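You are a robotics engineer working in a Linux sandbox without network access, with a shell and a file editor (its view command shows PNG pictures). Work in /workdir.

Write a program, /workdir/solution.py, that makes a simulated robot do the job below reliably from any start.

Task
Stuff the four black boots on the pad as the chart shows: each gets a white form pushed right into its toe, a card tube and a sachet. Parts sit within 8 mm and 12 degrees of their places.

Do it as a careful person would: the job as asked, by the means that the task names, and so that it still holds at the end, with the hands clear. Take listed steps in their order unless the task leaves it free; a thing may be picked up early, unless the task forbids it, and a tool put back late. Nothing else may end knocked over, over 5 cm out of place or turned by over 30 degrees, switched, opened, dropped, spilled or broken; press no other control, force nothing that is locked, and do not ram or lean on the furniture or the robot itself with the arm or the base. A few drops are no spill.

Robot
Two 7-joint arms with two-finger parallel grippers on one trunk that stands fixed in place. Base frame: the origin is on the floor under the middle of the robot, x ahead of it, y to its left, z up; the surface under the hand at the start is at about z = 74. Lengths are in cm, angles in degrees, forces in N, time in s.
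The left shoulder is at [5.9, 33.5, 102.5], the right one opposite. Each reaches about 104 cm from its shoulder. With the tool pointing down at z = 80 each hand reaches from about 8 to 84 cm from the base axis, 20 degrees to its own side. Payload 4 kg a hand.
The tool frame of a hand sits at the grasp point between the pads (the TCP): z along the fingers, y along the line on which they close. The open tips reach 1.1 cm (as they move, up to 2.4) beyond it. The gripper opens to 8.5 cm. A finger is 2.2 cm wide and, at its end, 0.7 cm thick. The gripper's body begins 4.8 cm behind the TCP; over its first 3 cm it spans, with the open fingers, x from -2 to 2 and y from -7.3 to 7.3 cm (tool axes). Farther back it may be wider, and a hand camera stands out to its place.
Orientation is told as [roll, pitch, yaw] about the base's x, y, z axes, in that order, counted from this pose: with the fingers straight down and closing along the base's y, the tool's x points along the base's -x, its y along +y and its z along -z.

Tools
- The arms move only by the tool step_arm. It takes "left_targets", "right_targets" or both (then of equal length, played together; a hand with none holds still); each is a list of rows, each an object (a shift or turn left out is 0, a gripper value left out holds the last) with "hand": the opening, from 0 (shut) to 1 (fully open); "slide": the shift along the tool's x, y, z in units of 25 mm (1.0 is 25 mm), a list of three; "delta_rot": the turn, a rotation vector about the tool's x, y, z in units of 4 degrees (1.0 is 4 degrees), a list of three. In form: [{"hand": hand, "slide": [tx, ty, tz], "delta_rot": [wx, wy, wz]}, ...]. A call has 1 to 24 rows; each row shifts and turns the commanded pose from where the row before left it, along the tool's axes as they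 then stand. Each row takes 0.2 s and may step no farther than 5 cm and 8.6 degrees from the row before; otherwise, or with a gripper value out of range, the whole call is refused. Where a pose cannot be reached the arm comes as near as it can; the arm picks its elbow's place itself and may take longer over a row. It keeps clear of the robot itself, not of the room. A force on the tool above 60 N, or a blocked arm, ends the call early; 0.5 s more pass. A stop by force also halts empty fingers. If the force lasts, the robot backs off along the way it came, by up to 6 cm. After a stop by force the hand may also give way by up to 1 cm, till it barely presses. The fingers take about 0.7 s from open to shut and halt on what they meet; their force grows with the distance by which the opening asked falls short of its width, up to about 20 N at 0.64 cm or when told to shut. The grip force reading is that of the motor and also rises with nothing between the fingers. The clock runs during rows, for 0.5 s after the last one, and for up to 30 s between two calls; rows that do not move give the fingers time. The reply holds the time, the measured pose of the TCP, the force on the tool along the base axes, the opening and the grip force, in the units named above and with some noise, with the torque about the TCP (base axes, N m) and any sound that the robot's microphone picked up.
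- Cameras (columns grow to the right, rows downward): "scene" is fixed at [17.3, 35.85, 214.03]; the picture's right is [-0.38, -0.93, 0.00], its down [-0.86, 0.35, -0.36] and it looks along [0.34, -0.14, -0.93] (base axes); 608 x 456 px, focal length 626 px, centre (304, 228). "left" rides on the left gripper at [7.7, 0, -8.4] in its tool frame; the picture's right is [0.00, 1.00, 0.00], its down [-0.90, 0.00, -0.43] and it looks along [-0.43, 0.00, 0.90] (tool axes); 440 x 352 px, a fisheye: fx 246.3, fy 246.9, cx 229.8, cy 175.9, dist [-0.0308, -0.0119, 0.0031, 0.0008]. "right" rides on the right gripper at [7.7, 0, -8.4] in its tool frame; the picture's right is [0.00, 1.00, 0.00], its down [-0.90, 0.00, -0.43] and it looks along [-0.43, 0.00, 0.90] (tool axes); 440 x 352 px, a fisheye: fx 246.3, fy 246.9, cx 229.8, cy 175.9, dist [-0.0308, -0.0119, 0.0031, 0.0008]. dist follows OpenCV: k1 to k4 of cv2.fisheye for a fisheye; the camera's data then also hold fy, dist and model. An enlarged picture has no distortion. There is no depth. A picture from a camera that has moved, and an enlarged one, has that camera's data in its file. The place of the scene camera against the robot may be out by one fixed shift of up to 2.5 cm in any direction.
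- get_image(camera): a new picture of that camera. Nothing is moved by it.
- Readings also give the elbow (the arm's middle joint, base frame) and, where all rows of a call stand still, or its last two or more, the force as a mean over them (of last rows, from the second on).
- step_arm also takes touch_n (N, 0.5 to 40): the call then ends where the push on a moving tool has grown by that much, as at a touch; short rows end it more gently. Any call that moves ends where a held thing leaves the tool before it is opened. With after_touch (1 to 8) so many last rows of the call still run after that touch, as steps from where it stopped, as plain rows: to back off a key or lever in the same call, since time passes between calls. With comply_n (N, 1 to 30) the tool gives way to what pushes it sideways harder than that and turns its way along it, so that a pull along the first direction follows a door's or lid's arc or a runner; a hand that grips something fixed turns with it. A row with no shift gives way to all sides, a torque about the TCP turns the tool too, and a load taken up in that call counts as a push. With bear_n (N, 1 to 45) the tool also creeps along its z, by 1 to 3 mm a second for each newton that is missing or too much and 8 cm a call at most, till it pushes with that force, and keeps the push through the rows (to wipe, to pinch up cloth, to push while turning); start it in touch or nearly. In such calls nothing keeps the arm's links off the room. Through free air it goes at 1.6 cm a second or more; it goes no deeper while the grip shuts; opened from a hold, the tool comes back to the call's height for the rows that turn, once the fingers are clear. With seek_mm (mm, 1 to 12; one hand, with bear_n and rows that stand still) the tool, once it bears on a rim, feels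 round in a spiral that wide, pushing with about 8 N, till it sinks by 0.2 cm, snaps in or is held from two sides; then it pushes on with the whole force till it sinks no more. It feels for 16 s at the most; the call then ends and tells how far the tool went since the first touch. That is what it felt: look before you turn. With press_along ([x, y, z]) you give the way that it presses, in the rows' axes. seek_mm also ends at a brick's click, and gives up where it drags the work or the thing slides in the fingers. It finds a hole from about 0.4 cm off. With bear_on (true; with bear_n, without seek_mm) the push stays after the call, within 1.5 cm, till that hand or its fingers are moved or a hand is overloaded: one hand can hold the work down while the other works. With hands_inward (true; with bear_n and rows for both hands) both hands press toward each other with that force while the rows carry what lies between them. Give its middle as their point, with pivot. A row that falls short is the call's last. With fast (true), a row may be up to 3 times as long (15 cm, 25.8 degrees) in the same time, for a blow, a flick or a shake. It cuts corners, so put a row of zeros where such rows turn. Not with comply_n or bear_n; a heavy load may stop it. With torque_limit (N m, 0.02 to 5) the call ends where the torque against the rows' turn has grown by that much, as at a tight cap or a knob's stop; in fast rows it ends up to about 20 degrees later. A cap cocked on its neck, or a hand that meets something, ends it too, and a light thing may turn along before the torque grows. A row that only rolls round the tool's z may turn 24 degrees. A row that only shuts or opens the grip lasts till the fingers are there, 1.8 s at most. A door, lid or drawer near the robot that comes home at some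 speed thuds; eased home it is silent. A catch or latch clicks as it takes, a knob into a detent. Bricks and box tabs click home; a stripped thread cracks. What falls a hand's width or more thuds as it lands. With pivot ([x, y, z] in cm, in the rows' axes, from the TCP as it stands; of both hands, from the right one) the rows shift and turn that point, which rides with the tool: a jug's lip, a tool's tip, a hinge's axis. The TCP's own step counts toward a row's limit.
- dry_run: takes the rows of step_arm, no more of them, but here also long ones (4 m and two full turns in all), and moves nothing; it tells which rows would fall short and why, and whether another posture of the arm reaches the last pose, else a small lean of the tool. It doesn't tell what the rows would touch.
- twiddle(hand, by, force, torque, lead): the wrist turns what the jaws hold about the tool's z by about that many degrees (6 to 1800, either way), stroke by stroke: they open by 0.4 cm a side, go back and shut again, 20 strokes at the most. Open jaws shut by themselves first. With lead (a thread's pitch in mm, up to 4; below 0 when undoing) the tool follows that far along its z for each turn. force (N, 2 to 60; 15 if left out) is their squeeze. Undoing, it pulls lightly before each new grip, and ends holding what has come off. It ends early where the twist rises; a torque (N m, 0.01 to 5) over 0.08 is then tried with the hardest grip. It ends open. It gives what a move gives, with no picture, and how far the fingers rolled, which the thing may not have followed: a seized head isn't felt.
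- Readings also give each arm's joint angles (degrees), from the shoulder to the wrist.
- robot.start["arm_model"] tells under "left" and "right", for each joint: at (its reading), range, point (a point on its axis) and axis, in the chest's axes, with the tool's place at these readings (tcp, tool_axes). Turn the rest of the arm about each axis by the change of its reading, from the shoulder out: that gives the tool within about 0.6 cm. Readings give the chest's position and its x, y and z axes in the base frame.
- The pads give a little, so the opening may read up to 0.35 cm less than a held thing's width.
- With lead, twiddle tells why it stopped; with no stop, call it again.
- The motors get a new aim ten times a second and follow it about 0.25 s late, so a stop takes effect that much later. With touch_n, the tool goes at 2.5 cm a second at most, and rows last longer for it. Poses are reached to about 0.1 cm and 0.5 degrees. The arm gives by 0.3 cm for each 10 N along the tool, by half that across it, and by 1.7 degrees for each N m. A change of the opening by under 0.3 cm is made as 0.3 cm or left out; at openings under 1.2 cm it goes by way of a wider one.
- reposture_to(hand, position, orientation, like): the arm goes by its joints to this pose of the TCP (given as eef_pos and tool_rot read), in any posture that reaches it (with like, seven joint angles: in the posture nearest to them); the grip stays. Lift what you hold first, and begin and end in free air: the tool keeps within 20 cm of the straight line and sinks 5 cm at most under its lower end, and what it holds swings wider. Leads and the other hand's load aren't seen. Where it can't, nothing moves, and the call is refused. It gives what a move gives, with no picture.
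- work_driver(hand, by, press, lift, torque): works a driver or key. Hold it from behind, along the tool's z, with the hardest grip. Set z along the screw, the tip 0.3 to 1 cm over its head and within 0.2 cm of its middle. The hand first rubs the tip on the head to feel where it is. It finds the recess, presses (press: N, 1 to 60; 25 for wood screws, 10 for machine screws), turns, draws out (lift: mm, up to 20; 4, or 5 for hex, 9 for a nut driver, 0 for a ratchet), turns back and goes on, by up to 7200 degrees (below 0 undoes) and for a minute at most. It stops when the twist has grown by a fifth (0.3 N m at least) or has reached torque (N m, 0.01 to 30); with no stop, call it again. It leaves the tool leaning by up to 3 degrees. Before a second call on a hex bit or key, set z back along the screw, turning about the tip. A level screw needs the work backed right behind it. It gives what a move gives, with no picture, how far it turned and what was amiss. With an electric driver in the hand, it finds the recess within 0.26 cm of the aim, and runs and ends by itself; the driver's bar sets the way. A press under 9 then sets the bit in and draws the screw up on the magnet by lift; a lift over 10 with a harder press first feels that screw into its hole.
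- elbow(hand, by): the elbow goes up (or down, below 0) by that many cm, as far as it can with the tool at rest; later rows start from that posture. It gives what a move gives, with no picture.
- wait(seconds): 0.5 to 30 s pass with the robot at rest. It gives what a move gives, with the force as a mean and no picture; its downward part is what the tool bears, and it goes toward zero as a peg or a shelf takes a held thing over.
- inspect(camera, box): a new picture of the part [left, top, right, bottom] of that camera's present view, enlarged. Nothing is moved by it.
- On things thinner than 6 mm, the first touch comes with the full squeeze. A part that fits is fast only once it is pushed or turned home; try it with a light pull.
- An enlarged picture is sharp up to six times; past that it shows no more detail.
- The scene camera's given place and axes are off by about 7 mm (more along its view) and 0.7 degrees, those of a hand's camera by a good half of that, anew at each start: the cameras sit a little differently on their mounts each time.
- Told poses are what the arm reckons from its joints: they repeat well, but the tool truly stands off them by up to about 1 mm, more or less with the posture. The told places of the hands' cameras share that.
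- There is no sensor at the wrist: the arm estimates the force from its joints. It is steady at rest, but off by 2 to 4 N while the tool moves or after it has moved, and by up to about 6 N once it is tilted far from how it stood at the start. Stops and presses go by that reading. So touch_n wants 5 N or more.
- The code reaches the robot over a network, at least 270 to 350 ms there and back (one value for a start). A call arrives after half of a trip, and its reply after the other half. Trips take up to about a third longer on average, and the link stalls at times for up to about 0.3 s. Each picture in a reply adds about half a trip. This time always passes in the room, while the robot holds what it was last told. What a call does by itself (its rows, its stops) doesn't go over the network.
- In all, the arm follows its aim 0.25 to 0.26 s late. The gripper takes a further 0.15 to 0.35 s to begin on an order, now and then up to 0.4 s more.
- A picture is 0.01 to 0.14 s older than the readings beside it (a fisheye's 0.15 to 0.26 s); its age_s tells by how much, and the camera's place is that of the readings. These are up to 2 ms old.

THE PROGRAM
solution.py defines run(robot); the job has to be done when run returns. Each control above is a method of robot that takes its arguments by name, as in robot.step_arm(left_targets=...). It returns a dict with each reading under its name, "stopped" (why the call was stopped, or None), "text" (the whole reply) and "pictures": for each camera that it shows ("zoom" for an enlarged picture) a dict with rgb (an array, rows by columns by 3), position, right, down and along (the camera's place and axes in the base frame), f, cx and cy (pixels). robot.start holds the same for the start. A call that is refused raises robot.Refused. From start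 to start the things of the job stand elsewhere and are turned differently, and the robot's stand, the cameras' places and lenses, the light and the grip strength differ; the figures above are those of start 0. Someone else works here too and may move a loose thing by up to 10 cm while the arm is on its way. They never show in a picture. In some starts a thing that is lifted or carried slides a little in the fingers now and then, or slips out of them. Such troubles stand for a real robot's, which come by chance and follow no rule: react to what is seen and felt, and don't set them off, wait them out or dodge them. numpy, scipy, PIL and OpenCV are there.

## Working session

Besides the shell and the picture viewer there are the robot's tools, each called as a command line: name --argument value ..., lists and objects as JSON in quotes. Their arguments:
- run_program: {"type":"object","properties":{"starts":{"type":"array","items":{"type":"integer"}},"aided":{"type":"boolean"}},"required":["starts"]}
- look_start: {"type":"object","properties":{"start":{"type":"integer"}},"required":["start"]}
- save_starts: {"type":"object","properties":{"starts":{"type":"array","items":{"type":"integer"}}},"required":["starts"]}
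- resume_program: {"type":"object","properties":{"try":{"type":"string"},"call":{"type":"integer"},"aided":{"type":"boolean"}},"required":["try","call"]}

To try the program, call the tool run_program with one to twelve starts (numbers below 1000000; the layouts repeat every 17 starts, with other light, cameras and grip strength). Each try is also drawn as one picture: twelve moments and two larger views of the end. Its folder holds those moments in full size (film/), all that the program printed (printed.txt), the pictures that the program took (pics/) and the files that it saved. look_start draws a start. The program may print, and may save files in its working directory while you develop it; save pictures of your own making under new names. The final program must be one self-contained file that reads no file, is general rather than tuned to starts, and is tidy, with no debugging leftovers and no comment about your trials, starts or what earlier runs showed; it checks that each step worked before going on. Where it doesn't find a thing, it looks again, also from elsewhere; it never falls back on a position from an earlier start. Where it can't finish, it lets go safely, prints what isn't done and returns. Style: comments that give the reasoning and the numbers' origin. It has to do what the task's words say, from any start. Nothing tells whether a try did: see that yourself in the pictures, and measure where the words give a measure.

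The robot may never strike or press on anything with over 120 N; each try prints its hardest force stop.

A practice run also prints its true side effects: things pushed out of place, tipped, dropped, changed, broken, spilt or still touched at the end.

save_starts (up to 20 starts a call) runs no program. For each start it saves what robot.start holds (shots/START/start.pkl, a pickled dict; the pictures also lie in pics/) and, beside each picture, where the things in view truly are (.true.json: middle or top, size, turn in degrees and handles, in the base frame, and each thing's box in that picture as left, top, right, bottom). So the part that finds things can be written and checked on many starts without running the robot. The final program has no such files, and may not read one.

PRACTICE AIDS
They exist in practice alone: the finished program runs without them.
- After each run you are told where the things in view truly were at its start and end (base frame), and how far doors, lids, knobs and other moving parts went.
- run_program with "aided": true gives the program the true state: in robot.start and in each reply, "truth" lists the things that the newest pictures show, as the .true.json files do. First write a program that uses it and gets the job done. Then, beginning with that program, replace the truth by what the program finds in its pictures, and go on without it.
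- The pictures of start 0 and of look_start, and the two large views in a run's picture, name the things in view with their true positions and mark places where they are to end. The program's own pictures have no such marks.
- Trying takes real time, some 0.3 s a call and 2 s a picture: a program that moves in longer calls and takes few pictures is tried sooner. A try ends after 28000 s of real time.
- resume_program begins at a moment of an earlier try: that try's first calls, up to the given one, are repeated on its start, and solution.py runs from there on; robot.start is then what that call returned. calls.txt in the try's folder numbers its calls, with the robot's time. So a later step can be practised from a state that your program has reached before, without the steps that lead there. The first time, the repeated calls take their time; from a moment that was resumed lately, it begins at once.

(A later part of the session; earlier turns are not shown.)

run_program --starts '[19,5,6,7,8,9]' --aided true

```text
start 19: the program ran to its end; ended at 616 s after 324 calls; force stops 0; side effects: none; picture: runs/014_start19/film.png
truly, at the start (base frame, cm): marked boot pad middle [52.2, 16.2, 74.2], turned -95.0 degrees; left black boot middle [53.5, 34.3, 84.2], turned -5.0 degrees; right black boot middle [52.6, 23.2, 84.2], turned -5.0 degrees; left black boot middle [51.5, 9.2, 84.2], turned -5.0 degrees; right black boot middle [50.7, -2.0, 84.2], turned -5.0 degrees; white shoe form middle [40.5, 48.5, 78.9], turned -7.0 degrees; card tube middle [56.0, -20.3, 82.0], turned -129.0 degrees; silica gel sachet middle [42.3, -16.2, 77.1], turned -89.0 degrees; white shoe form middle [42.0, 58.7, 78.9], turned -5.0 degrees; card tube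 middle [53.7, -36.7, 82.0], turned -65.0 degrees; silica gel sachet middle [42.4, -23.4, 77.1], turned -89.0 degrees; white shoe form middle [62.5, 48.4, 78.9], turned -6.0 degrees; card tube middle [66.3, -17.5, 82.0], turned -128.0 degrees; silica gel sachet middle [47.3, -16.1, 77.1], turned -89.0 degrees; white shoe form middle [65.4, 62.0, 78.9], turned 16.0 degrees; card tube middle [62.8, -29.8, 82.0], turned 161.0 degrees
truly, at the end (base frame, cm): marked boot pad middle [52.2, 16.1, 74.2], turned -94.0 degrees; left black boot middle [53.5, 34.2, 84.2], turned -4.0 degrees; right black boot middle [52.7, 23.1, 84.2], turned -4.0 degrees; left black boot middle [51.5, 9.0, 84.2], turned -4.0 degrees; right black boot middle [50.7, -2.0, 84.2], turned -4.0 degrees; white shoe form middle [57.4, 33.9, 81.4], turned -5.0 degrees; card tube middle [45.7, 34.8, 85.7], turned -129.0 degrees; silica gel sachet middle [42.7, -0.6, 80.3], turned 1.0 degrees; white shoe form middle [56.5, 22.8, 81.4], turned -4.0 degrees; card tube middle [42.9, -1.4, 85.7], turned -65.0 degrees; white shoe form middle [54.5, -2.2, 81.4], turned -4.0 degrees; card tube middle [44.8, 23.7, 85.7], turned -114.0 degrees; white shoe form middle [55.4, 8.9, 81.4], turned -5.0 degrees; card tube middle [43.7, 9.6, 85.7], turned 162.0 degrees; left sole middle [52.4, -60.9, 76.7], turned 0.0 degrees; link plate middle [40.2, 76.6, 77.2], turned 0.0 degrees
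3, -0.21], -114.0, 1) boot ([51.5, 9.0, 84.2], -4.0, 0)
  done [235] ([0.28, -0.07, -0.15], 162.0, 2) boot ([51.5, 9.0, 84.2], -4.0, 0)
tube [ 53.7 -36.7] right 10 [ 8.  0. 37.] [ 7.9  0.  35.3]
  pre [238] ([0.0, 0.0, 0.0], -65.0, 0) boot ([50.7, -2.0, 84.2], -4.0, 0)
  gap 5.47 10.0
  lift [242] ([-0.0, -0.05, -0.1], -65.0, 0) boot ([50.7, -2.0, 84.2], -4.0, 0)
  over [245] ([-0.04, 0.01, 0.09], -65.0, 0) boot ([50.7, -2.0, 84.2], -4.0, 0)
  gap 5.47 True
  set [-1.1  2.8  2.1] [247] ([0.97, 11.02, -0.14], 162.0, 2) boot ([50.7, -2.0, 84.2], -4.0, 0)
  done [250] ([0.28, 0.03, -0.15], -65.0, 1) boot ([50.7, -2.0, 84.2], -4.0, 0)
rack shift [np.float64(0.0), np.float64(0.0), np.float64(0.0)]
sachet [ 42.3 -16.2] right 0 0 [ 8.   0.  36.9] 26.8 0.5
  pre [256] ([0.0, 0.0, -0.0], -89.0, 0) boot ([50.7, -2.0, 84.2], -4.0, 0)
  gap 0.76 21.6
  lift [260] ([-0.01, 0.07, -0.02], -89.0, 0) boot ([50.7, -2.0, 84.2], -4.0, 0)
  over [263] ([-0.04, -0.07, 0.11], 0.0, 0) boot ([50.7, -2.0, 84.2], -4.0, 0)
  gap 0.76 True
   [265 step_arm said: ['heard: thud']]
  done [269] ([0.08, 0.83, -0.15], 1.0, 16) boot ([50.7, -2.0, 84.2], -4.0, 0)
sachet [ 42.4 -23.4] right 0 0 [ 8.   0.  28.4] 22.4 0.5
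  pre [273] ([0.0, 0.0, -0.0], -89.0, 0) boot ([50.7, -2.0, 84.2], -4.0, 0)
  gap 0.76 21.7
  lift [277] ([-0.08, 0.01, -0.02], -89.0, 1) boot ([50.7, -2.0, 84.2], -4.0, 0)
  over [280] ([-0.04, -0.03, 0.05], 0.0, 1) boot ([51.5, 9.0, 84.2], -4.0, 0)
  gap 0.76 True
   [282 step_arm said: ['heard: thud']]
  done [286] ([-0.32, 0.13, -0.15], -3.0, 1) boot ([51.5, 9.0, 84.2], -4.0, 0)
sachet [ 47.3 -16.1] right 15 0 [ 8.   0.  12.9] 41.4 1.8
  pre [290] ([0.0, 0.0, -0.0], -89.0, 0) boot ([50.7, -2.0, 84.2], -4.0, 0)
  gap 0.76 21.8
  lift [294] ([0.02, 0.02, -0.1], -89.0, 1) boot ([50.7, -2.0, 84.2], -4.0, 0)
  over [297] ([-0.03, -0.01, -0.02], 0.0, 1) boot ([52.7, 23.1, 84.2], -4.0, 0)
  gap 0.76 True
   [299 step_arm said: ['heard: thud']]
  done [303] ([0.18, 0.03, -0.15], 0.0, 1) boot ([52.7, 23.1, 84.2], -4.0, 0)
sachet [ 47.4 -23.3] right 30 0 [ 7.8 40.  22.8] 39.7 3.4
  pre [307] ([-4.7, 22.7, 3.2], 1.0, 16) boot ([50.7, -2.0, 84.2], -4.0, 0)
  gap 0.76 21.9
  lift [311] ([-4.67, 22.67, -2.84], 1.0, 16) boot ([50.7, -2.0, 84.2], -4.0, 0)
  over [315] ([-0.78, -11.07, -18.11], 0.0, 1) boot ([53.5, 34.2, 84.2], -4.0, 0)
  gap 0.76 True
   [317 step_arm said: ['heard: thud']]
  done [321] ([-0.72, -11.07, -0.15], 0.0, 1) boot ([53.5, 34.2, 84.2], -4.0, 0)
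cpu 6.1 calls 324

start 5: the program ran to its end; ended at 613 s after 321 calls; force stops 0; side effects: none; picture: runs/014_start5/film.png
truly, at the start (base frame, cm): marked boot pad middle [57.2, 11.8, 74.2], turned -92.0 degrees; left black boot middle [57.8, 30.0, 84.2], turned -2.0 degrees; right black boot middle [57.4, 18.8, 84.2], turned -2.0 degrees; left black boot middle [56.9, 4.8, 84.2], turned -2.0 degrees; right black boot middle [56.5, -6.3, 84.2], turned -2.0 degrees; white shoe form middle [46.9, 43.0, 78.9], turned 3.0 degrees; card tube middle [80.6, -16.3, 82.0], turned -4.0 degrees; silica gel sachet middle [50.1, -19.1, 77.1], turned -90.0 degrees; white shoe form middle [46.2, 57.1, 78.9], turned 3.0 degrees; card tube middle [61.9, -38.5, 82.0], turned 13.0 degrees; silica gel sachet middle [50.2, -26.3, 77.1], turned -90.0 degrees; white shoe form middle [66.2, 44.3, 78.9], turned 0.0 degrees; card tube middle [82.4, -28.1, 82.0], turned -163.0 degrees; silica gel sachet middle [55.1, -19.0, 77.1], turned -90.0 degrees; white shoe form middle [67.5, 55.0, 78.9], turned -3.0 degrees; card tube middle [64.0, -23.1, 82.0], turned -104.0 degrees
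truly, at the end (base frame, cm): marked boot pad middle [57.2, 11.8, 74.2], turned -92.0 degrees; left black boot middle [57.8, 30.0, 84.2], turned -2.0 degrees; right black boot middle [57.4, 18.8, 84.2], turned -2.0 degrees; left black boot middle [56.9, 4.8, 84.2], turned -2.0 degrees; right black boot middle [56.6, -6.2, 84.2], turned -3.0 degrees; white shoe form middle [60.3, -6.6, 81.4], turned -2.0 degrees; card tube middle [49.6, 19.2, 85.7], turned -5.0 degrees; white shoe form middle [61.8, 29.9, 81.4], turned -3.0 degrees; card tube middle [49.1, 4.9, 85.7], turned 13.0 degrees; white shoe form middle [61.2, 18.6, 81.4], turned -1.0 degrees; card tube middle [48.7, -5.6, 85.7], turned -163.0 degrees; card tube middle [50.0, 30.3, 85.7], turned -89.0 degrees; link plate middle [45.2, 71.6, 77.2], turned 0.0 degrees; link pin middle [44.5, 76.6, 77.4], turned -90.0 degrees; size plug middle [52.7, 71.8, 76.3], turned -90.0 degrees; right sole middle [57.4, -54.1, 76.7], turned 0.0 degrees
, -5.0, 1) boot ([56.9, 4.8, 84.2], -2.0, 0)
  done [232] ([0.3, -0.18, -0.15], 13.0, 2) boot ([56.9, 4.8, 84.2], -2.0, 0)
tube [ 82.4 -28.1] right 20 [ 8.   0.  15.2] [ 6.4  0.  38. ]
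  pre [235] ([0.0, 0.0, 0.0], -163.0, 0) boot ([56.6, -6.2, 84.2], -3.0, 0)
  gap 5.36 12.0
  lift [239] ([0.19, 0.04, -0.1], -163.0, 0) boot ([56.6, -6.2, 84.2], -3.0, 0)
  over [242] ([0.14, 0.02, 0.05], -163.0, 1) boot ([56.6, -6.2, 84.2], -3.0, 0)
  gap 5.36 True
  set [ 1.4  1.2 -1.1] [244] ([0.76, 10.68, -0.14], 13.0, 2) boot ([56.6, -6.2, 84.2], -3.0, 0)
  done [247] ([0.19, 0.18, -0.15], -163.0, 1) boot ([56.6, -6.2, 84.2], -3.0, 0)
rack shift [np.float64(0.0), np.float64(0.0), np.float64(0.0), np.float64(0.0)]
sachet [ 50.1 -19.1] right 0 0 [ 8.   0.  35.2] 39.0 0.4
  pre [253] ([0.0, 0.0, -0.0], -90.0, 0) boot ([56.6, -6.2, 84.2], -3.0, 0)
  gap 0.75 34.8
  lift [257] ([-0.04, 0.06, -0.04], -90.0, 1) boot ([56.6, -6.2, 84.2], -3.0, 0)
  over [260] ([-0.08, -0.02, -0.81], 0.0, 2) boot ([56.6, -6.2, 84.2], -3.0, 0)
  gap 0.64 True
   [262 step_arm said: ['heard: thud']]
  done [266] ([-0.11, -0.02, -0.15], 0.0, 1) boot ([56.6, -6.2, 84.2], -3.0, 0)
sachet [ 50.2 -26.3] right 0 0 [ 8.   0.  27.7] 35.9 0.4
  pre [270] ([0.0, 0.0, -0.0], -90.0, 0) boot ([56.6, -6.2, 84.2], -3.0, 0)
  gap 0.75 34.9
  lift [274] ([-0.02, 0.1, 0.06], -90.0, 2) boot ([56.6, -6.2, 84.2], -3.0, 0)
  over [277] ([-0.0, 0.01, 0.01], 0.0, 2) boot ([56.9, 4.8, 84.2], -2.0, 0)
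  gap 0.75 True
   [279 step_arm said: ['heard: thud']]
  done [283] ([0.5, -0.18, -0.15], -6.0, 2) boot ([56.9, 4.8, 84.2], -2.0, 0)
sachet [ 55.1 -19. ] right 15 0 [ 8.   0.  19.8] 47.5 0.4
  pre [287] ([0.0, 0.0, -0.0], -90.0, 0) boot ([56.6, -6.2, 84.2], -3.0, 0)
  gap 0.75 34.5
  lift [291] ([0.02, -0.09, -0.14], -90.0, 0) boot ([56.6, -6.2, 84.2], -3.0, 0)
  over [294] ([0.06, 0.01, -0.37], 0.0, 0) boot ([57.4, 18.8, 84.2], -2.0, 0)
  gap 0.75 True
   [296 step_arm said: ['heard: thud']]
  done [300] ([-0.3, 0.12, -0.15], 0.0, 1) boot ([57.4, 18.8, 84.2], -2.0, 0)
sachet [ 55.2 -26.2] right 30 0 [ 7.9 20.  18.6] 45.2 3.4
  pre [304] ([-0.0, -0.0, -0.0], -90.0, 0) boot ([56.6, -6.2, 84.2], -3.0, 0)
  gap 0.75 34.9
  lift [308] ([0.08, -0.06, -0.01], -90.0, 0) boot ([56.6, -6.2, 84.2], -3.0, 0)
  over [312] ([0.03, 0.1, -0.89], 20.0, 2) boot ([57.8, 30.0, 84.2], -2.0, 0)
  gap 0.75 True
   [314 step_arm said: ['heard: thud']]
  done [318] ([0.7, 0.02, -0.15], 18.0, 2) boot ([57.8, 30.0, 84.2], -2.0, 0)
cpu 5.8 calls 321

start 6: the program ran to its end; ended at 611 s after 328 calls; force stops 0; side effects: none; picture: runs/014_start6/film.png
truly, at the start (base frame, cm): marked boot pad middle [53.6, 16.8, 74.2], turned -89.0 degrees; left black boot middle [53.1, 34.9, 84.2], turned 1.0 degrees; right black boot middle [53.4, 23.8, 84.2], turned 1.0 degrees; left black boot middle [53.7, 9.7, 84.2], turned 1.0 degrees; right black boot middle [54.0, -1.4, 84.2], turned 1.0 degrees; white shoe form middle [40.1, 48.2, 78.9], turned 3.0 degrees; card tube middle [55.3, -17.4, 82.0], turned 152.0 degrees; silica gel sachet middle [37.0, -14.5, 77.1], turned -99.0 degrees; white shoe form middle [41.2, 59.7, 78.9], turned -2.0 degrees; card tube middle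 [47.7, -31.9, 82.0], turned -139.0 degrees; silica gel sachet middle [35.8, -21.6, 77.1], turned -99.0 degrees; white shoe form middle [62.3, 48.9, 78.9], turned 3.0 degrees; card tube middle [67.2, -13.8, 82.0], turned 19.0 degrees; silica gel sachet middle [41.9, -15.3, 77.1], turned -99.0 degrees; white shoe form middle [66.8, 59.1, 78.9], turned 10.0 degrees; card tube middle [66.0, -29.5, 82.0], turned -71.0 degrees
truly, at the end (base frame, cm): marked boot pad middle [53.7, 16.7, 74.2], turned -89.0 degrees; left black boot middle [53.1, 34.9, 84.2], turned 1.0 degrees; right black boot middle [53.4, 23.7, 84.2], turned 2.0 degrees; left black boot middle [53.7, 9.6, 84.2], turned 3.0 degrees; right black boot middle [54.1, -1.5, 84.2], turned 1.0 degrees; white shoe form middle [57.0, 34.9, 81.4], turned 1.0 degrees; card tube middle [45.3, 34.8, 85.7], turned 166.0 degrees; white shoe form middle [57.1, 23.7, 81.4], turned 2.0 degrees; card tube middle [45.9, 9.1, 85.7], turned -138.0 degrees; card tube middle [45.9, 23.7, 85.7], turned 49.0 degrees; silica gel sachet middle [46.6, 24.9, 94.1], turned -42.0 degrees; white shoe form middle [57.9, -1.5, 81.4], turned 2.0 degrees; card tube middle [46.3, -1.6, 85.7], turned -71.0 degrees; silica gel sachet middle [45.4, 34.9, 80.3], turned 1.0 degrees; left sole middle [52.5, -60.9, 76.7], turned 0.0 degrees; link plate middle [40.2, 76.6, 77.2], turned 0.0 degrees
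 9.6, 84.2], 3.0, 0)
  gap 5.4 True
  set [1.6 2.3 0.9] [234] ([0.12, 14.61, -0.29], 49.0, 2) boot ([53.7, 9.6, 84.2], 3.0, 0)
  done [237] ([0.29, -0.08, -0.15], -138.0, 2) boot ([53.7, 9.6, 84.2], 3.0, 0)
tube [ 66.  -29.5] right 10 [ 8.   0.  48.2] [ 7.9  0.  34.2]
  pre [240] ([0.0, 0.0, 0.0], -71.0, 0) boot ([54.1, -1.5, 84.2], 1.0, 0)
  gap 5.4 9.9
  lift [244] ([-0.11, 0.02, -0.04], -71.0, 0) boot ([54.1, -1.5, 84.2], 1.0, 0)
  over [247] ([-0.17, 0.03, -0.05], -71.0, 0) boot ([54.1, -1.5, 84.2], 1.0, 0)
  gap 5.4 True
  set [ 0.4 -0.8  0.5] [249] ([-0.27, 10.71, -0.31], -138.0, 2) boot ([54.1, -1.5, 84.2], 1.0, 0)
  done [252] ([0.3, 0.04, -0.15], -71.0, 1) boot ([54.1, -1.5, 84.2], 1.0, 0)
rack shift [np.float64(0.0), np.float64(0.0), np.float64(0.0)]
sachet [ 37.  -14.5] right 0 0 [ 8.   0.  34.8] 19.5 0.4
  pre [259] ([0.0, 0.0, -0.0], -99.0, 0) boot ([54.1, -1.5, 84.2], 1.0, 0)
  gap 0.76 35.6
  lift [263] ([-0.06, -0.01, 0.01], -99.0, 0) boot ([54.1, -1.5, 84.2], 1.0, 0)
  over [266] ([0.12, 0.06, 0.01], 0.0, 0) boot ([54.1, -1.5, 84.2], 1.0, 0)
  gap 0.76 True
   [268 step_arm said: ['heard: thud']]
  done [272] ([0.3, -0.76, -0.15], 6.0, 13) boot ([54.1, -1.5, 84.2], 1.0, 0)
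sachet [ 35.8 -21.6] right 0 0 [ 8.   0.  26.9] 12.0 0.4
  pre [276] ([0.0, 0.0, -0.0], -99.0, 0) boot ([54.1, -1.5, 84.2], 1.0, 0)
  gap 0.76 35.6
  lift [280] ([-0.02, -0.03, 0.03], -99.0, 0) boot ([54.1, -1.5, 84.2], 1.0, 0)
  over [283] ([0.06, 0.07, 0.1], 0.0, 0) boot ([53.7, 9.6, 84.2], 3.0, 0)
  gap 0.76 True
   [285 step_arm said: ['heard: thud']]
  done [289] ([0.29, 0.02, -0.15], -1.0, 2) boot ([53.7, 9.6, 84.2], 3.0, 0)
sachet [ 41.9 -15.3] right 15 0 [ 8.   0.  10.9] 35.4 1.7
  pre [293] ([0.0, 0.0, -0.0], -99.0, 0) boot ([54.1, -1.5, 84.2], 1.0, 0)
  gap 0.76 35.4
  lift [297] ([-0.02, -0.02, -0.08], -99.0, 1) boot ([54.1, -1.5, 84.2], 1.0, 0)
  over [300] ([0.1, 0.1, 0.01], 0.0, 1) boot ([53.4, 23.7, 84.2], 1.0, 0)
  gap 0.76 True
  done [306] ([1.4, 0.04, 13.95], 4.0, 44) boot ([53.4, 23.7, 84.2], 2.0, 0)
sachet [ 40.7 -22.4] left 0 0 [ 8.   0.  38.3] 27.4 3.9
  pre [313] ([5.6, 20.0, 3.2], 6.0, 13) boot ([54.1, -1.5, 84.2], 1.0, 0)
  gap 0.76 35.9
  lift [317] ([5.55, 20.0, -2.79], 6.0, 13) boot ([54.1, -1.5, 84.2], 1.0, 0)
  over [320] ([1.48, -9.93, -4.23], -42.0, 88) boot ([53.1, 34.9, 84.2], 1.0, 0)
  gap 0.76 True
   [322 step_arm said: ['heard: thud']]
  done [326] ([1.6, -9.86, 13.65], -42.0, 88) boot ([53.1, 34.9, 84.2], 1.0, 0)
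cpu 6.1 calls 328

start 7: the program ran to its end; ended at 590 s after 322 calls; force stops 0; side effects: none; picture: runs/014_start7/film.png
truly, at the start (base frame, cm): marked boot pad middle [59.5, 17.1, 74.2], turned -90.0 degrees; left black boot middle [59.3, 35.3, 84.2], turned 0.0 degrees; right black boot middle [59.4, 24.1, 84.2], turned 0.0 degrees; left black boot middle [59.5, 10.1, 84.2], turned 0.0 degrees; right black boot middle [59.6, -1.1, 84.2], turned 0.0 degrees; white shoe form middle [51.3, 48.3, 78.9], turned 1.0 degrees; card tube middle [72.6, -15.3, 82.0], turned -163.0 degrees; silica gel sachet middle [48.0, -18.3, 77.1], turned -76.0 degrees; white shoe form middle [52.1, 58.5, 78.9], turned -7.0 degrees; card tube middle [63.0, -28.2, 82.0], turned -94.0 degrees; silica gel sachet middle [49.8, -25.2, 77.1], turned -76.0 degrees; white shoe form middle [71.7, 47.2, 78.9], turned 0.0 degrees; card tube middle [83.2, -11.9, 82.0], turned 82.0 degrees; silica gel sachet middle [52.8, -17.0, 77.1], turned -76.0 degrees; white shoe form middle [72.8, 61.0, 78.9], turned 6.0 degrees; card tube middle [82.4, -20.7, 82.0], turned -158.0 degrees
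truly, at the end (base frame, cm): marked boot pad middle [59.6, 17.1, 74.2], turned -90.0 degrees; left black boot middle [59.3, 35.2, 84.2], turned 1.0 degrees; right black boot middle [59.4, 24.1, 84.2], turned 0.0 degrees; left black boot middle [59.5, 10.0, 84.2], turned 1.0 degrees; right black boot middle [59.7, -1.0, 84.2], turned 0.0 degrees; white shoe form middle [63.2, 35.4, 81.4], turned -1.0 degrees; card tube middle [51.5, 35.0, 85.7], turned -148.0 degrees; white shoe form middle [63.2, 23.8, 81.4], turned 2.0 degrees; card tube middle [51.8, 24.1, 85.7], turned -48.0 degrees; silica gel sachet middle [51.5, 9.1, 80.2], turned 1.0 degrees; white shoe form middle [63.4, 10.1, 81.4], turned 0.0 degrees; card tube middle [51.9, -0.9, 85.7], turned 81.0 degrees; white shoe form middle [63.6, -1.1, 81.4], turned 1.0 degrees; card tube middle [51.6, 9.6, 85.7], turned -173.0 degrees; link plate middle [50.2, 76.6, 77.2], turned 0.0 degrees; link pin middle [49.5, 81.6, 77.4], turned -90.0 degrees
0.8  2.2] [230] ([0.33, 14.32, -0.07], -48.0, 1) boot ([59.5, 10.0, 84.2], 1.0, 0)
  done [233] ([0.2, -0.26, -0.15], -173.0, 2) boot ([59.5, 10.0, 84.2], 1.0, 0)
tube [ 83.2 -11.9] right 30 [ 8.   0.  22.9] [ 5.3  0.  39.7]
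  pre [236] ([0.0, 0.0, 0.0], 82.0, 0) boot ([59.7, -1.0, 84.2], 0.0, 0)
  gap 5.4 14.4
  lift [240] ([0.02, -0.07, 0.04], 82.0, 0) boot ([59.7, -1.0, 84.2], 0.0, 0)
  over [243] ([0.03, -0.07, 0.01], 81.0, 0) boot ([59.7, -1.0, 84.2], 0.0, 0)
  gap 5.4 True
  set [-3.1 -1.2  2.3] [245] ([-0.06, 10.5, -0.19], -173.0, 2) boot ([59.7, -1.0, 84.2], 0.0, 0)
  done [248] ([0.3, 0.1, -0.15], 81.0, 1) boot ([59.7, -1.0, 84.2], 0.0, 0)
rack shift [np.float64(0.0), np.float64(0.0), np.float64(0.0)]
sachet [ 48.  -18.3] right 0 0 [ 8.   0.  29.7] 35.5 0.4
  pre [254] ([0.0, 0.0, -0.0], -76.0, 0) boot ([59.7, -1.0, 84.2], 0.0, 0)
  gap 0.76 42.4
  lift [258] ([-0.04, 0.08, -0.15], -76.0, 1) boot ([59.7, -1.0, 84.2], 0.0, 0)
  over [261] ([-0.06, -0.07, -0.04], 0.0, 1) boot ([59.7, -1.0, 84.2], 0.0, 0)
  gap 0.76 True
   [263 step_arm said: ['heard: thud']]
  done [267] ([0.2, -0.7, -0.15], 2.0, 15) boot ([59.7, -1.0, 84.2], 0.0, 0)
sachet [ 49.8 -25.2] right 0 0 [ 8.   0.  18.6] 35.5 0.4
  pre [270] ([0.0, 0.0, -0.0], -76.0, 0) boot ([59.7, -1.0, 84.2], 0.0, 0)
  gap 0.76 42.7
  lift [274] ([-0.03, 0.01, 0.06], -76.0, 0) boot ([59.7, -1.0, 84.2], 0.0, 0)
  over [277] ([0.0, -0.02, 0.11], 0.0, 1) boot ([59.5, 10.0, 84.2], 1.0, 0)
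  gap 0.76 True
   [279 step_arm said: ['heard: thud']]
  done [283] ([0.1, -0.76, -0.25], 1.0, 18) boot ([59.5, 10.0, 84.2], 1.0, 0)
sachet [ 52.8 -17. ] right 15 0 [ 7.8 40.  10.1] 48.5 2.9
  pre [287] ([0.0, 0.0, -0.0], -76.0, 0) boot ([59.7, -1.0, 84.2], 0.0, 0)
  gap 0.76 42.9
  lift [291] ([0.12, -0.0, 0.03], -76.0, 0) boot ([59.7, -1.0, 84.2], 0.0, 0)
  over [295] ([0.03, 0.06, -0.2], 40.0, 0) boot ([59.4, 24.1, 84.2], 0.0, 0)
  gap 0.76 True
   [297 step_arm said: ['heard: thud']]
  done [301] ([0.6, -0.5, -0.25], 39.0, 18) boot ([59.4, 24.1, 84.2], 0.0, 0)
sachet [ 54.6 -23.9] right 30 0 [ 7.8 40.   8.6] 46.7 3.4
  pre [305] ([-2.8, 22.2, 3.2], 1.0, 15) boot ([59.7, -1.0, 84.2], 0.0, 0)
  gap 0.76 42.4
  lift [309] ([-2.73, 22.19, -2.87], 1.0, 15) boot ([59.7, -1.0, 84.2], 0.0, 0)
  over [313] ([0.77, -11.47, -18.31], 39.0, 18) boot ([59.3, 35.2, 84.2], 1.0, 0)
  gap 0.76 True
   [315 step_arm said: ['heard: thud']]
  done [319] ([0.7, -11.46, -0.25], 39.0, 18) boot ([59.3, 35.2, 84.2], 1.0, 0)
cpu 5.8 calls 322

start 8: the program ran to its end; ended at 593 s after 321 calls; force stops 0; side effects: none; picture: runs/014_start8/film.png
truly, at the start (base frame, cm): marked boot pad middle [57.2, 21.5, 74.2], turned -90.0 degrees; left black boot middle [57.1, 39.7, 84.2], turned 0.0 degrees; right black boot middle [57.1, 28.5, 84.2], turned 0.0 degrees; left black boot middle [57.1, 14.5, 84.2], turned 0.0 degrees; right black boot middle [57.1, 3.3, 84.2], turned 0.0 degrees; white shoe form middle [45.7, 51.8, 78.9], turned -1.0 degrees; card tube middle [60.9, -11.5, 82.0], turned -163.0 degrees; silica gel sachet middle [42.1, -15.9, 77.1], turned -85.0 degrees; white shoe form middle [45.5, 63.5, 78.9], turned -16.0 degrees; card tube middle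 [60.2, -24.5, 82.0], turned -81.0 degrees; silica gel sachet middle [42.7, -23.1, 77.1], turned -85.0 degrees; white shoe form middle [67.6, 53.9, 78.9], turned 2.0 degrees; card tube middle [85.5, -3.2, 82.0], turned -133.0 degrees; silica gel sachet middle [47.1, -15.5, 77.1], turned -85.0 degrees; white shoe form middle [64.0, 64.3, 78.9], turned -4.0 degrees; card tube middle [78.4, -19.4, 82.0], turned -69.0 degrees
truly, at the end (base frame, cm): marked boot pad middle [57.2, 21.5, 74.2], turned -90.0 degrees; left black boot middle [57.1, 39.6, 84.2], turned 0.0 degrees; right black boot middle [57.1, 28.5, 84.2], turned 0.0 degrees; left black boot middle [57.1, 14.4, 84.2], turned 0.0 degrees; right black boot middle [57.1, 3.3, 84.2], turned 0.0 degrees; white shoe form middle [60.9, 39.7, 81.4], turned 0.0 degrees; card tube middle [49.4, 39.7, 85.7], turned -149.0 degrees; white shoe form middle [61.0, 28.4, 81.4], turned 1.0 degrees; card tube middle [49.3, 28.5, 85.7], turned -66.0 degrees; white shoe form middle [61.0, 3.2, 81.4], turned 1.0 degrees; card tube middle [49.2, 3.3, 85.7], turned -164.0 degrees; white shoe form middle [60.9, 14.5, 81.4], turned 0.0 degrees; card tube middle [49.2, 14.4, 85.7], turned -69.0 degrees; silica gel sachet middle [49.7, 39.5, 80.3], turned 5.0 degrees; left sole middle [57.4, -55.9, 76.7], turned 0.0 degrees; link plate middle [45.2, 81.6, 77.2], turned 0.0 degrees
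ap 5.48 True
  set [-0.5  1.3  0.7] [229] ([0.41, 14.02, -0.09], -66.0, 1) boot ([57.1, 14.4, 84.2], 0.0, 0)
  done [232] ([0.2, 0.0, -0.15], -69.0, 2) boot ([57.1, 14.4, 84.2], 0.0, 0)
tube [85.5 -3.2] right 40 [ 7.8 30.  27. ] [ 4.5  0.  35.5]
  pre [235] ([0.0, 0.0, 0.0], -133.0, 0) boot ([57.1, 3.3, 84.2], 0.0, 0)
  gap 5.39 3.8
  lift [239] ([-0.05, -0.1, -0.05], -133.0, 0) boot ([57.1, 3.3, 84.2], 0.0, 0)
  over [242] ([-0.09, -0.08, -0.04], -163.0, 0) boot ([57.1, 3.3, 84.2], 0.0, 0)
  gap 5.39 True
  set [-0.3  0.2  0.5] [244] ([0.12, 10.98, -0.26], -69.0, 2) boot ([57.1, 3.3, 84.2], 0.0, 0)
  done [247] ([0.2, 0.0, -0.15], -164.0, 1) boot ([57.1, 3.3, 84.2], 0.0, 0)
rack shift [np.float64(0.0), np.float64(0.0), np.float64(0.0)]
sachet [ 42.1 -15.9] right 0 0 [ 8.  0. 29.] 26.7 0.5
  pre [253] ([0.0, 0.0, -0.0], -85.0, 0) boot ([57.1, 3.3, 84.2], 0.0, 0)
  gap 0.75 19.7
  lift [257] ([0.03, 0.03, -0.04], -85.0, 1) boot ([57.1, 3.3, 84.2], 0.0, 0)
  over [260] ([0.02, -0.08, -0.02], 0.0, 0) boot ([57.1, 3.3, 84.2], 0.0, 0)
  gap 0.75 True
   [262 step_arm said: ['heard: thud']]
  done [266] ([0.0, -0.1, -0.15], 0.0, 1) boot ([57.1, 3.3, 84.2], 0.0, 0)
sachet [ 42.7 -23.1] right 0 0 [ 8.  0. 11.] 23.1 0.5
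  pre [270] ([0.0, 0.0, -0.0], -85.0, 0) boot ([57.1, 3.3, 84.2], 0.0, 0)
  gap 0.75 19.7
  lift [274] ([-0.05, 0.06, -0.03], -85.0, 1) boot ([57.1, 3.3, 84.2], 0.0, 0)
  over [277] ([-0.09, 0.02, -0.01], 0.0, 1) boot ([57.1, 14.4, 84.2], 0.0, 0)
  gap 0.75 True
   [279 step_arm said: ['heard: thud']]
  done [283] ([0.1, 0.0, -0.15], -1.0, 2) boot ([57.1, 14.4, 84.2], 0.0, 0)
sachet [ 47.1 -15.5] left 0 0 [ 8.   0.  40.4] 33.9 3.8
  pre [289] ([0.0, 0.0, -0.0], -85.0, 0) boot ([57.1, 3.3, 84.2], 0.0, 0)
  gap 0.75 20.0
  lift [293] ([0.0, 0.03, -0.02], -85.0, 1) boot ([57.1, 3.3, 84.2], 0.0, 0)
  over [296] ([-0.03, -0.03, -0.02], 0.0, 0) boot ([57.1, 28.5, 84.2], 0.0, 0)
  gap 0.75 True
   [298 step_arm said: ['heard: thud']]
  done [302] ([0.1, -0.7, -0.15], -1.0, 16) boot ([57.1, 28.5, 84.2], 0.0, 0)
sachet [ 47.7 -22.7] left 0 0 [ 8.   0.  40.2] 7.0 3.9
  pre [305] ([1.3, 25.9, 3.2], 0.0, 1) boot ([57.1, 3.3, 84.2], 0.0, 0)
  gap 0.75 19.6
  lift [309] ([1.26, 25.87, -2.77], 0.0, 1) boot ([57.1, 3.3, 84.2], 0.0, 0)
  over [313] ([0.08, -11.88, -18.13], -1.0, 16) boot ([57.1, 39.6, 84.2], 0.0, 0)
  gap 0.75 True
   [315 step_arm said: ['heard: thud']]
  done [319] ([0.1, -11.9, -0.15], 0.0, 16) boot ([57.1, 39.6, 84.2], 0.0, 0)
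cpu 5.8 calls 321

start 9: the program ran to its end; ended at 461 s after 255 calls; force stops 0; side effects: none; picture: runs/014_start9/film.png
truly, at the start (base frame, cm): marked boot pad middle [53.9, 21.8, 74.2], turned -87.0 degrees; left black boot middle [52.9, 39.9, 84.2], turned 3.0 degrees; right black boot middle [53.5, 28.8, 84.2], turned 3.0 degrees; left black boot middle [54.1, 14.8, 84.2], turned 3.0 degrees; right black boot middle [54.6, 3.6, 84.2], turned 3.0 degrees; white shoe form middle [46.7, 53.0, 78.9], turned -1.0 degrees; card tube middle [66.6, -11.9, 82.0], turned -79.0 degrees; silica gel sachet middle [42.0, -13.1, 77.1], turned -60.0 degrees; white shoe form middle [46.1, 67.1, 78.9], turned 2.0 degrees; card tube middle [63.4, -23.3, 82.0], turned 99.0 degrees; silica gel sachet middle [45.5, -19.3, 77.1], turned -60.0 degrees; white shoe form middle [68.4, 53.7, 78.9], turned 1.0 degrees; card tube middle [77.6, -4.5, 82.0], turned 178.0 degrees; silica gel sachet middle [46.3, -10.6, 77.1], turned -60.0 degrees; white shoe form middle [66.4, 68.1, 78.9], turned 24.0 degrees; card tube middle [81.2, -13.4, 82.0], turned -50.0 degrees
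truly, at the end (base frame, cm): marked boot pad middle [53.9, 21.7, 74.2], turned -87.0 degrees; left black boot middle [52.9, 39.8, 84.2], turned 3.0 degrees; right black boot middle [53.5, 28.7, 84.2], turned 3.0 degrees; left black boot middle [54.1, 14.7, 84.2], turned 3.0 degrees; right black boot middle [54.6, 3.5, 84.2], turned 3.0 degrees; white shoe form middle [56.6, 40.1, 81.4], turned 4.0 degrees; card tube middle [45.1, 39.2, 85.7], turned -74.0 degrees; white shoe form middle [57.2, 28.7, 81.4], turned 4.0 degrees; card tube middle [46.7, 2.9, 85.7], turned 100.0 degrees; silica gel sachet middle [45.3, 39.4, 80.3], turned 6.0 degrees; white shoe form middle [69.1, 54.9, 78.9], turned -8.0 degrees; card tube middle [77.4, -4.3, 82.0], turned 160.0 degrees; silica gel sachet middle [46.3, -10.6, 77.1], turned -60.0 degrees; white shoe form middle [58.4, 3.7, 81.4], turned 4.0 degrees; card tube middle [81.2, -13.4, 82.0], turned -50.0 degrees; silica gel sachet middle [49.9, -16.8, 77.1], turned -60.0 degrees
)
tube [77.6 -4.5] left 30 [ 8.  0. 12.] [ 5.2 15.   9.1]
  pre [188] ([0.0, 0.0, 0.0], 178.0, 0) boot ([54.6, 3.5, 84.2], 3.0, 0)
  gap 5.5 14.6
  lift [192] ([0.01, 0.13, -0.06], 178.0, 0) boot ([54.6, 3.5, 84.2], 3.0, 0)
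   [194 step_arm stopped: stopped in row 5 (left hand): the held thing left the tool; the commanded pose is now the ]
   [194 step_arm said: ['heard: thud']]
  over [195] ([0.02, -0.91, -14.33], 160.0, 6) boot ([54.6, 3.5, 84.2], 3.0, 0)
  gap 5.11 False
LOST tube t 357.4 [ 76.33  -3.88 104.56]
    {'name': 'card tube', 'centre': [45.1, 39.2, 85.7], 'size': [5.6, 5.6, 16.0], 'yaw': -74.0, 'tilt': 2, 'foot_top_z': [77.6, 93.8]}
    {'name': 'card tube', 'centre': [63.4, -23.3, 82.0], 'size': [5.6, 5.6, 16.0], 'yaw': 99.0, 'tilt': 0, 'foot_top_z': [74.0, 90.0]}
    {'name': 'card tube', 'centre': [77.4, -4.3, 82.0], 'size': [5.6, 5.6, 16.0], 'yaw': 160.0, 'tilt': 0, 'foot_top_z': [74.0, 90.0]}
    {'name': 'card tube', 'centre': [81.2, -13.4, 82.0], 'size': [5.6, 5.6, 16.0], 'yaw': -50.0, 'tilt': 0, 'foot_top_z': [74.0, 90.0]}
tube [ 63.4 -23.3] right 10 [ 8.  0. 50.] [ 7.9  0.  30.9]
  pre [203] ([0.0, 0.0, 0.0], 99.0, 0) boot ([54.6, 3.5, 84.2], 3.0, 0)
  gap 5.38 13.6
  lift [207] ([0.03, 0.04, -0.03], 99.0, 0) boot ([54.6, 3.5, 84.2], 3.0, 0)
  over [210] ([0.03, 0.02, -0.03], 99.0, 0) boot ([54.6, 3.5, 84.2], 3.0, 0)
  gap 5.38 True
  set [-1.2 -0.1 -1.5] [212] ([0.0, 0.12, 14.88], 99.0, 0) boot ([54.6, 3.5, 84.2], 3.0, 0)
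  done [215] ([0.19, -0.18, -0.15], 100.0, 1) boot ([54.6, 3.5, 84.2], 3.0, 0)
rack shift [np.float64(0.0), np.float64(0.0), np.float64(0.0)]
sachet [ 42.  -13.1] right 0 0 [ 8.   0.  31.4] 28.9 0.4
  pre [221] ([0.0, 0.0, -0.0], -60.0, 0) boot ([54.6, 3.5, 84.2], 3.0, 0)
  gap 0.74 38.5
  lift [225] ([0.06, 0.05, -0.0], -60.0, 0) boot ([54.6, 3.5, 84.2], 3.0, 0)
  over [228] ([-0.06, -0.09, 0.02], 0.0, 0) boot ([54.6, 3.5, 84.2], 3.0, 0)
  gap 0.74 True
   [230 step_arm said: ['heard: thud']]
  done [234] ([0.09, -0.08, -0.15], 0.0, 1) boot ([54.6, 3.5, 84.2], 3.0, 0)
sachet [ 45.5 -19.3] left 0 0 [ 8.   0.  38.7] 26.8 0.4
  pre [240] ([0.0, -0.1, -0.0], -61.0, 0) boot ([54.6, 3.5, 84.2], 3.0, 0)
  gap 0.74 39.2
  lift [244] ([0.07, -0.02, 0.11], -60.0, 0) boot ([54.6, 3.5, 84.2], 3.0, 0)
  over [247] ([-0.01, -0.05, 0.08], 0.0, 1) boot ([52.9, 39.8, 84.2], 3.0, 0)
  gap 0.74 True
   [249 step_arm said: ['heard: thud']]
  done [253] ([0.49, 0.02, -0.15], 6.0, 2) boot ([52.9, 39.8, 84.2], 3.0, 0)
cpu 4.7 calls 255
```

```bash
cd /workdir; grep -i "moved\|lost\|odd\|REFUSED\|reposture\|dry:" runs/014*/printed.txt | cut -c1-220; echo; sed -n '/^form/,/^tube/p' runs/014_start9/printed.txt | cut -c1-170 | sed -n 25,62p; python - <<'EOF'
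import re,glob
for f in sorted(glob.glob('runs/01[34]*/printed.txt')):
    t=open(f).read()
    print(f[5:17],'over',[m for m in re.findall(r'over \[\d+\] \((\[.*?\]), (\S+), (\d+)',t) if max(abs(float(x)) for x in m[0][1:-1].split(','))>0.3 and max(abs(float(x)) for x in m[0][1:-1].split(','))<4], 'pushes',t.count('pushed'))
EOF
grep -n "" runs/014_start9/calls.txt | sed -n '128,140p;186,196p' | cut -c1-200
```

```text
runs/014_start19/printed.txt:   [10 dry: right hand would fall short: row 19, 20, 21, 22, 23, 24 (row 19: joint 6, 7 at its end (1 is at the shoulder); short by 0.4 cm and 4.0 degrees; another posture of the arm reaches 
runs/014_start19/printed.txt:   [35 dry: left hand would fall short: row 21, 22, 23, 24 (row 21: joint 6, 7 at its end (1 is at the shoulder); short by 0.5 cm and 5.0 degrees; another posture of the arm reaches the last 
runs/014_start19/printed.txt:   [176 dry: left hand would fall short: row 11, 12, 13, 14, 15, 16, 17, 18, 19, 20, 21, 22, 23, 24 (row 11: joint 1 at its end (1 is at the shoulder); short by 0.2 cm and 5.0 degrees; anothe
runs/014_start19/printed.txt:   [177 dry: left hand would fall short: row 12, 13, 14, 15, 16, 17, 18, 19, 20, 21, 22, 23, 24 (row 12: joint 1 at its end (1 is at the shoulder); short by 0.2 cm and 7.0 degrees; another po
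runs/014_start19/printed.txt:   [179 reposture [155.8, -28.1, 77.8, 86.7, 41.5, 76.9, -32.9] [64.6, 29.2, 52.1, 54.1, -28.1, 117.6, -110.8] ]
runs/014_start5/printed.txt:   [10 dry: right hand would fall short: row 19, 20, 21, 22, 23, 24 (row 19: joint 6, 7 at its end (1 is at the shoulder); short by 0.4 cm and 4.0 degrees; another posture of the arm reaches t
runs/014_start5/printed.txt:   [35 dry: left hand would fall short: row 21, 22, 23, 24 (row 21: joint 6, 7 at its end (1 is at the shoulder); short by 0.5 cm and 5.0 degrees; another posture of the arm reaches the last p
runs/014_start6/printed.txt:   [10 dry: right hand would fall short: row 19, 20, 21, 22, 23, 24 (row 19: joint 6, 7 at its end (1 is at the shoulder); short by 0.4 cm and 4.0 degrees; another posture of the arm reaches t
runs/014_start6/printed.txt:   [35 dry: left hand would fall short: row 21, 22, 23, 24 (row 21: joint 6, 7 at its end (1 is at the shoulder); short by 0.5 cm and 5.0 degrees; another posture of the arm reaches the last p
runs/014_start6/printed.txt:   [178 dry: left hand would fall short: row 8, 9, 10, 19, 20, 21 (row 8: joint 1 at its end (1 is at the shoulder); short by 0.3 cm and 7.0 degrees; another posture of the arm reaches the las
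runs/014_start6/printed.txt:   [179 dry: left hand would fall short: row 10, 11, 12, 13, 14, 15, 16, 17, 18, 19, 20, 21, 22, 23, 24 (row 10: joint 1, 7 at its end (1 is at the shoulder); short by 0.2 cm and 7.0 degrees; 
runs/014_start6/printed.txt:   [181 reposture [159.1, -24.0, 90.5, 82.8, 35.4, 73.4, -26.3] [25.9, 27.4, -23.1, 51.2, 1.1, 111.7, 41.9] ]
runs/014_start7/printed.txt:   [10 dry: right hand would fall short: row 19, 20, 21, 22, 23, 24 (row 19: joint 6, 7 at its end (1 is at the shoulder); short by 0.4 cm and 4.0 degrees; another posture of the arm reaches t
runs/014_start7/printed.txt:   [35 dry: left hand would fall short: row 21, 22, 23, 24 (row 21: joint 6, 7 at its end (1 is at the shoulder); short by 0.5 cm and 5.0 degrees; another posture of the arm reaches the last p
runs/014_start8/printed.txt:   [10 dry: right hand would fall short: row 19, 20, 21, 22, 23, 24 (row 19: joint 6, 7 at its end (1 is at the shoulder); short by 0.4 cm and 4.0 degrees; another posture of the arm reaches t
runs/014_start8/printed.txt:   [35 dry: left hand would fall short: row 21, 22, 23, 24 (row 21: joint 6, 7 at its end (1 is at the shoulder); short by 0.5 cm and 5.0 degrees; another posture of the arm reaches the last p
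runs/014_start9/printed.txt:LOST form t 237.4 [60.01 55.39 89.03]
runs/014_start9/printed.txt:   [158 dry: left hand would fall short: row 15, 16, 17, 18, 19, 20, 21, 22, 23, 24 (row 15: joint 1 at its end (1 is at the shoulder); short by 0.3 cm and 8.0 degrees; another posture of the 
runs/014_start9/printed.txt:   [159 dry: left hand would fall short: row 17, 18, 19, 20, 21, 22, 23, 24 (row 17: joint 1 at its end (1 is at the shoulder); short by 0.2 cm and 11.0 degrees; another posture of the arm rea
runs/014_start9/printed.txt:   [161 reposture [149.3, -28.0, 78.5, 86.4, 41.2, 76.9, -32.9] [59.2, 29.3, 54.3, 54.6, -28.7, 117.5, -110.2] ]
runs/014_start9/printed.txt:LOST tube t 357.4 [ 76.33  -3.88 104.56]

  inboot [113] ([-1.4, -0.2, -0.1], 4.0, 5) boot ([53.5, 28.7, 84.2], 3.0, 0)
  push slack 1 29.0
   [116 step_arm stopped: stopped in row 15 (left hand): the force on the tool changed by as much as was asked; the ]
  tip [-10.29  -0.07  86.82] wanted [-10.22  86.22 -20.76]
  pushed [ 0.9 -0.2  0.1]
  inboot [121] ([3.7, 0.0, -0.6], 4.0, 2) boot ([53.5, 28.7, 84.2], 3.0, 0)
form [68.4 53.7] 1 (18, 30, 2, 1) slack 7.7 clear 2.0
  pre [124] ([0.0, 0.0, 0.0], 1.0, 3) boot ([52.9, 39.8, 84.2], 3.0, 0)
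  near [126] ([0.0, 0.0, 0.0], 1.0, 3) boot ([52.9, 39.8, 84.2], 3.0, 0)
  gap 0.66
   [129 step_arm stopped: stopped in row 4 (left hand): the held thing left the tool; the commanded pose is now the ]
  lift [130] ([0.7, 1.15, -6.04], -8.0, 3) boot ([52.9, 39.8, 84.2], 3.0, 0)
LOST form t 237.4 [60.01 55.39 89.03]
    {'name': 'white shoe form', 'centre': [56.6, 40.1, 81.4], 'size': [15.5, 6.9, 10.0], 'yaw': 4.0, 'tilt': 2, 'foot_top_z': [76.1, 86.7]}
    {'name': 'white shoe form', 'centre': [57.2, 28.7, 81.4], 'size': [15.5, 6.9, 10.0], 'yaw': 4.0, 'tilt': 2, 'foot_top_z': [76.1, 86.7]}
    {'name': 'white shoe form', 'centre': [69.1, 54.9, 78.9], 'size': [15.5, 6.9, 10.0], 'yaw': -8.0, 'tilt': 3, 'foot_top_z': [73.4, 84.3]}
    {'name': 'white shoe form', 'centre': [66.4, 68.1, 78.9], 'size': [15.5, 6.9, 10.0], 'yaw': 24.0, 'tilt': 3, 'foot_top_z': [73.4, 84.3]}
form [66.4 68.1] 24 (18, 30, 2, 1) slack 14.9 clear 5.9
  pre [137] ([0.0, 0.0, 0.0], 24.0, 3) boot ([52.9, 39.8, 84.2], 3.0, 0)
  near [139] ([0.0, 0.0, 0.0], 24.0, 3) boot ([52.9, 39.8, 84.2], 3.0, 0)
  gap 0.66
  lift [143] ([0.02, 0.12, -0.04], 25.0, 3) boot ([52.9, 39.8, 84.2], 3.0, 0)
  over [147] ([-0.01, 0.1, -0.1], 5.0, 55) boot ([54.6, 3.5, 84.2], 3.0, 0)
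  gap 0.66 True
  mouth [149] ([-0.02, -0.05, 0.08], 5.0, 61) boot ([54.6, 3.5, 84.2], 3.0, 0)
  low [2.2 1.5 1.3] [152] ([-0.05, -0.01, -0.15], 4.0, 24) boot ([54.6, 3.5, 84.2], 3.0, 0)
  inboot [157] ([-1.8, -0.1, 0.0], 3.0, 5) boot ([54.6, 3.5, 84.2], 3.0, 0)
  push slack -1 26.0
   [158 dry: left hand would fall short: row 15, 16, 17, 18, 19, 20, 21, 22, 23, 24 (row 15: joint 1 at its end (1 is at the shoulder); short by 0.3 cm and 8.0 degrees; a
   [159 dry: left hand would fall short: row 17, 18, 19, 20, 21, 22, 23, 24 (row 17: joint 1 at its end (1 is at the shoulder); short by 0.2 cm and 11.0 degrees; another 
   [161 reposture [149.3, -28.0, 78.5, 86.4, 41.2, 76.9, -32.9] [59.2, 29.3, 54.3, 54.6, -28.7, 117.5, -110.2] ]
   [164 step_arm stopped: stopped in row 15 (left hand): the force on the tool changed by as much as was asked; the ]
  tip [-10.69   0.01  87.03] wanted [-10.57  86.36 -21.  ]
  pushed [0.8 0.9 1.9]
  inboot [169] ([3.8, 0.2, -0.6], 4.0, 3) boot ([54.6, 3.5, 84.2], 3.0, 0)
tube [ 66.6 -11.9] left 20 [8.  0.  8.1] [ 6.4  0.  16.1]
013_start1/p over [] pushes 4
013_start2/p over [] pushes 3
013_start3/p over [] pushes 3
013_start4/p over [] pushes 4
014_start19/ over [] pushes 4
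014_start5/p over [('[0.02, -0.32, -0.1]', '-4.0', '55'), ('[-0.16, -0.14, -0.5]', '-1.0', '55'), ('[-0.08, -0.02, -0.81]', '0.0', '2'), ('[0.06, 0.01, -0.37]', '0.0', '0'), ('[0.03, 0.1, -0.89]', '20.0', '2')] pushes 4
014_start6/p over [] pushes 4
014_start7/p over [('[0.03, -0.34, -0.28]', '-1.0', '54')] pushes 4
014_start8/p over [] pushes 4
014_start9/p over [] pushes 3
128:128 235.8 s step_arm
129:129 237.4 s step_arm
130:130 237.7 s get_image
131:131 238.2 s dry_run
132:132 243.8 s step_arm
133:133 244.8 s step_arm
134:134 245.1 s get_image
135:135 245.6 s dry_run
136:136 251.7 s step_arm
137:137 252.0 s get_image
138:138 253.8 s step_arm
139:139 254.1 s get_image
140:140 255.6 s step_arm
186:186 344.5 s dry_run
187:187 349.6 s step_arm
188:188 349.9 s get_image
189:189 351.6 s step_arm
190:190 353.9 s step_arm
191:191 355.1 s step_arm
192:192 355.4 s get_image
193:193 355.8 s dry_run
194:194 357.4 s step_arm
195:195 357.7 s get_image
196:196 358.2 s dry_run
```

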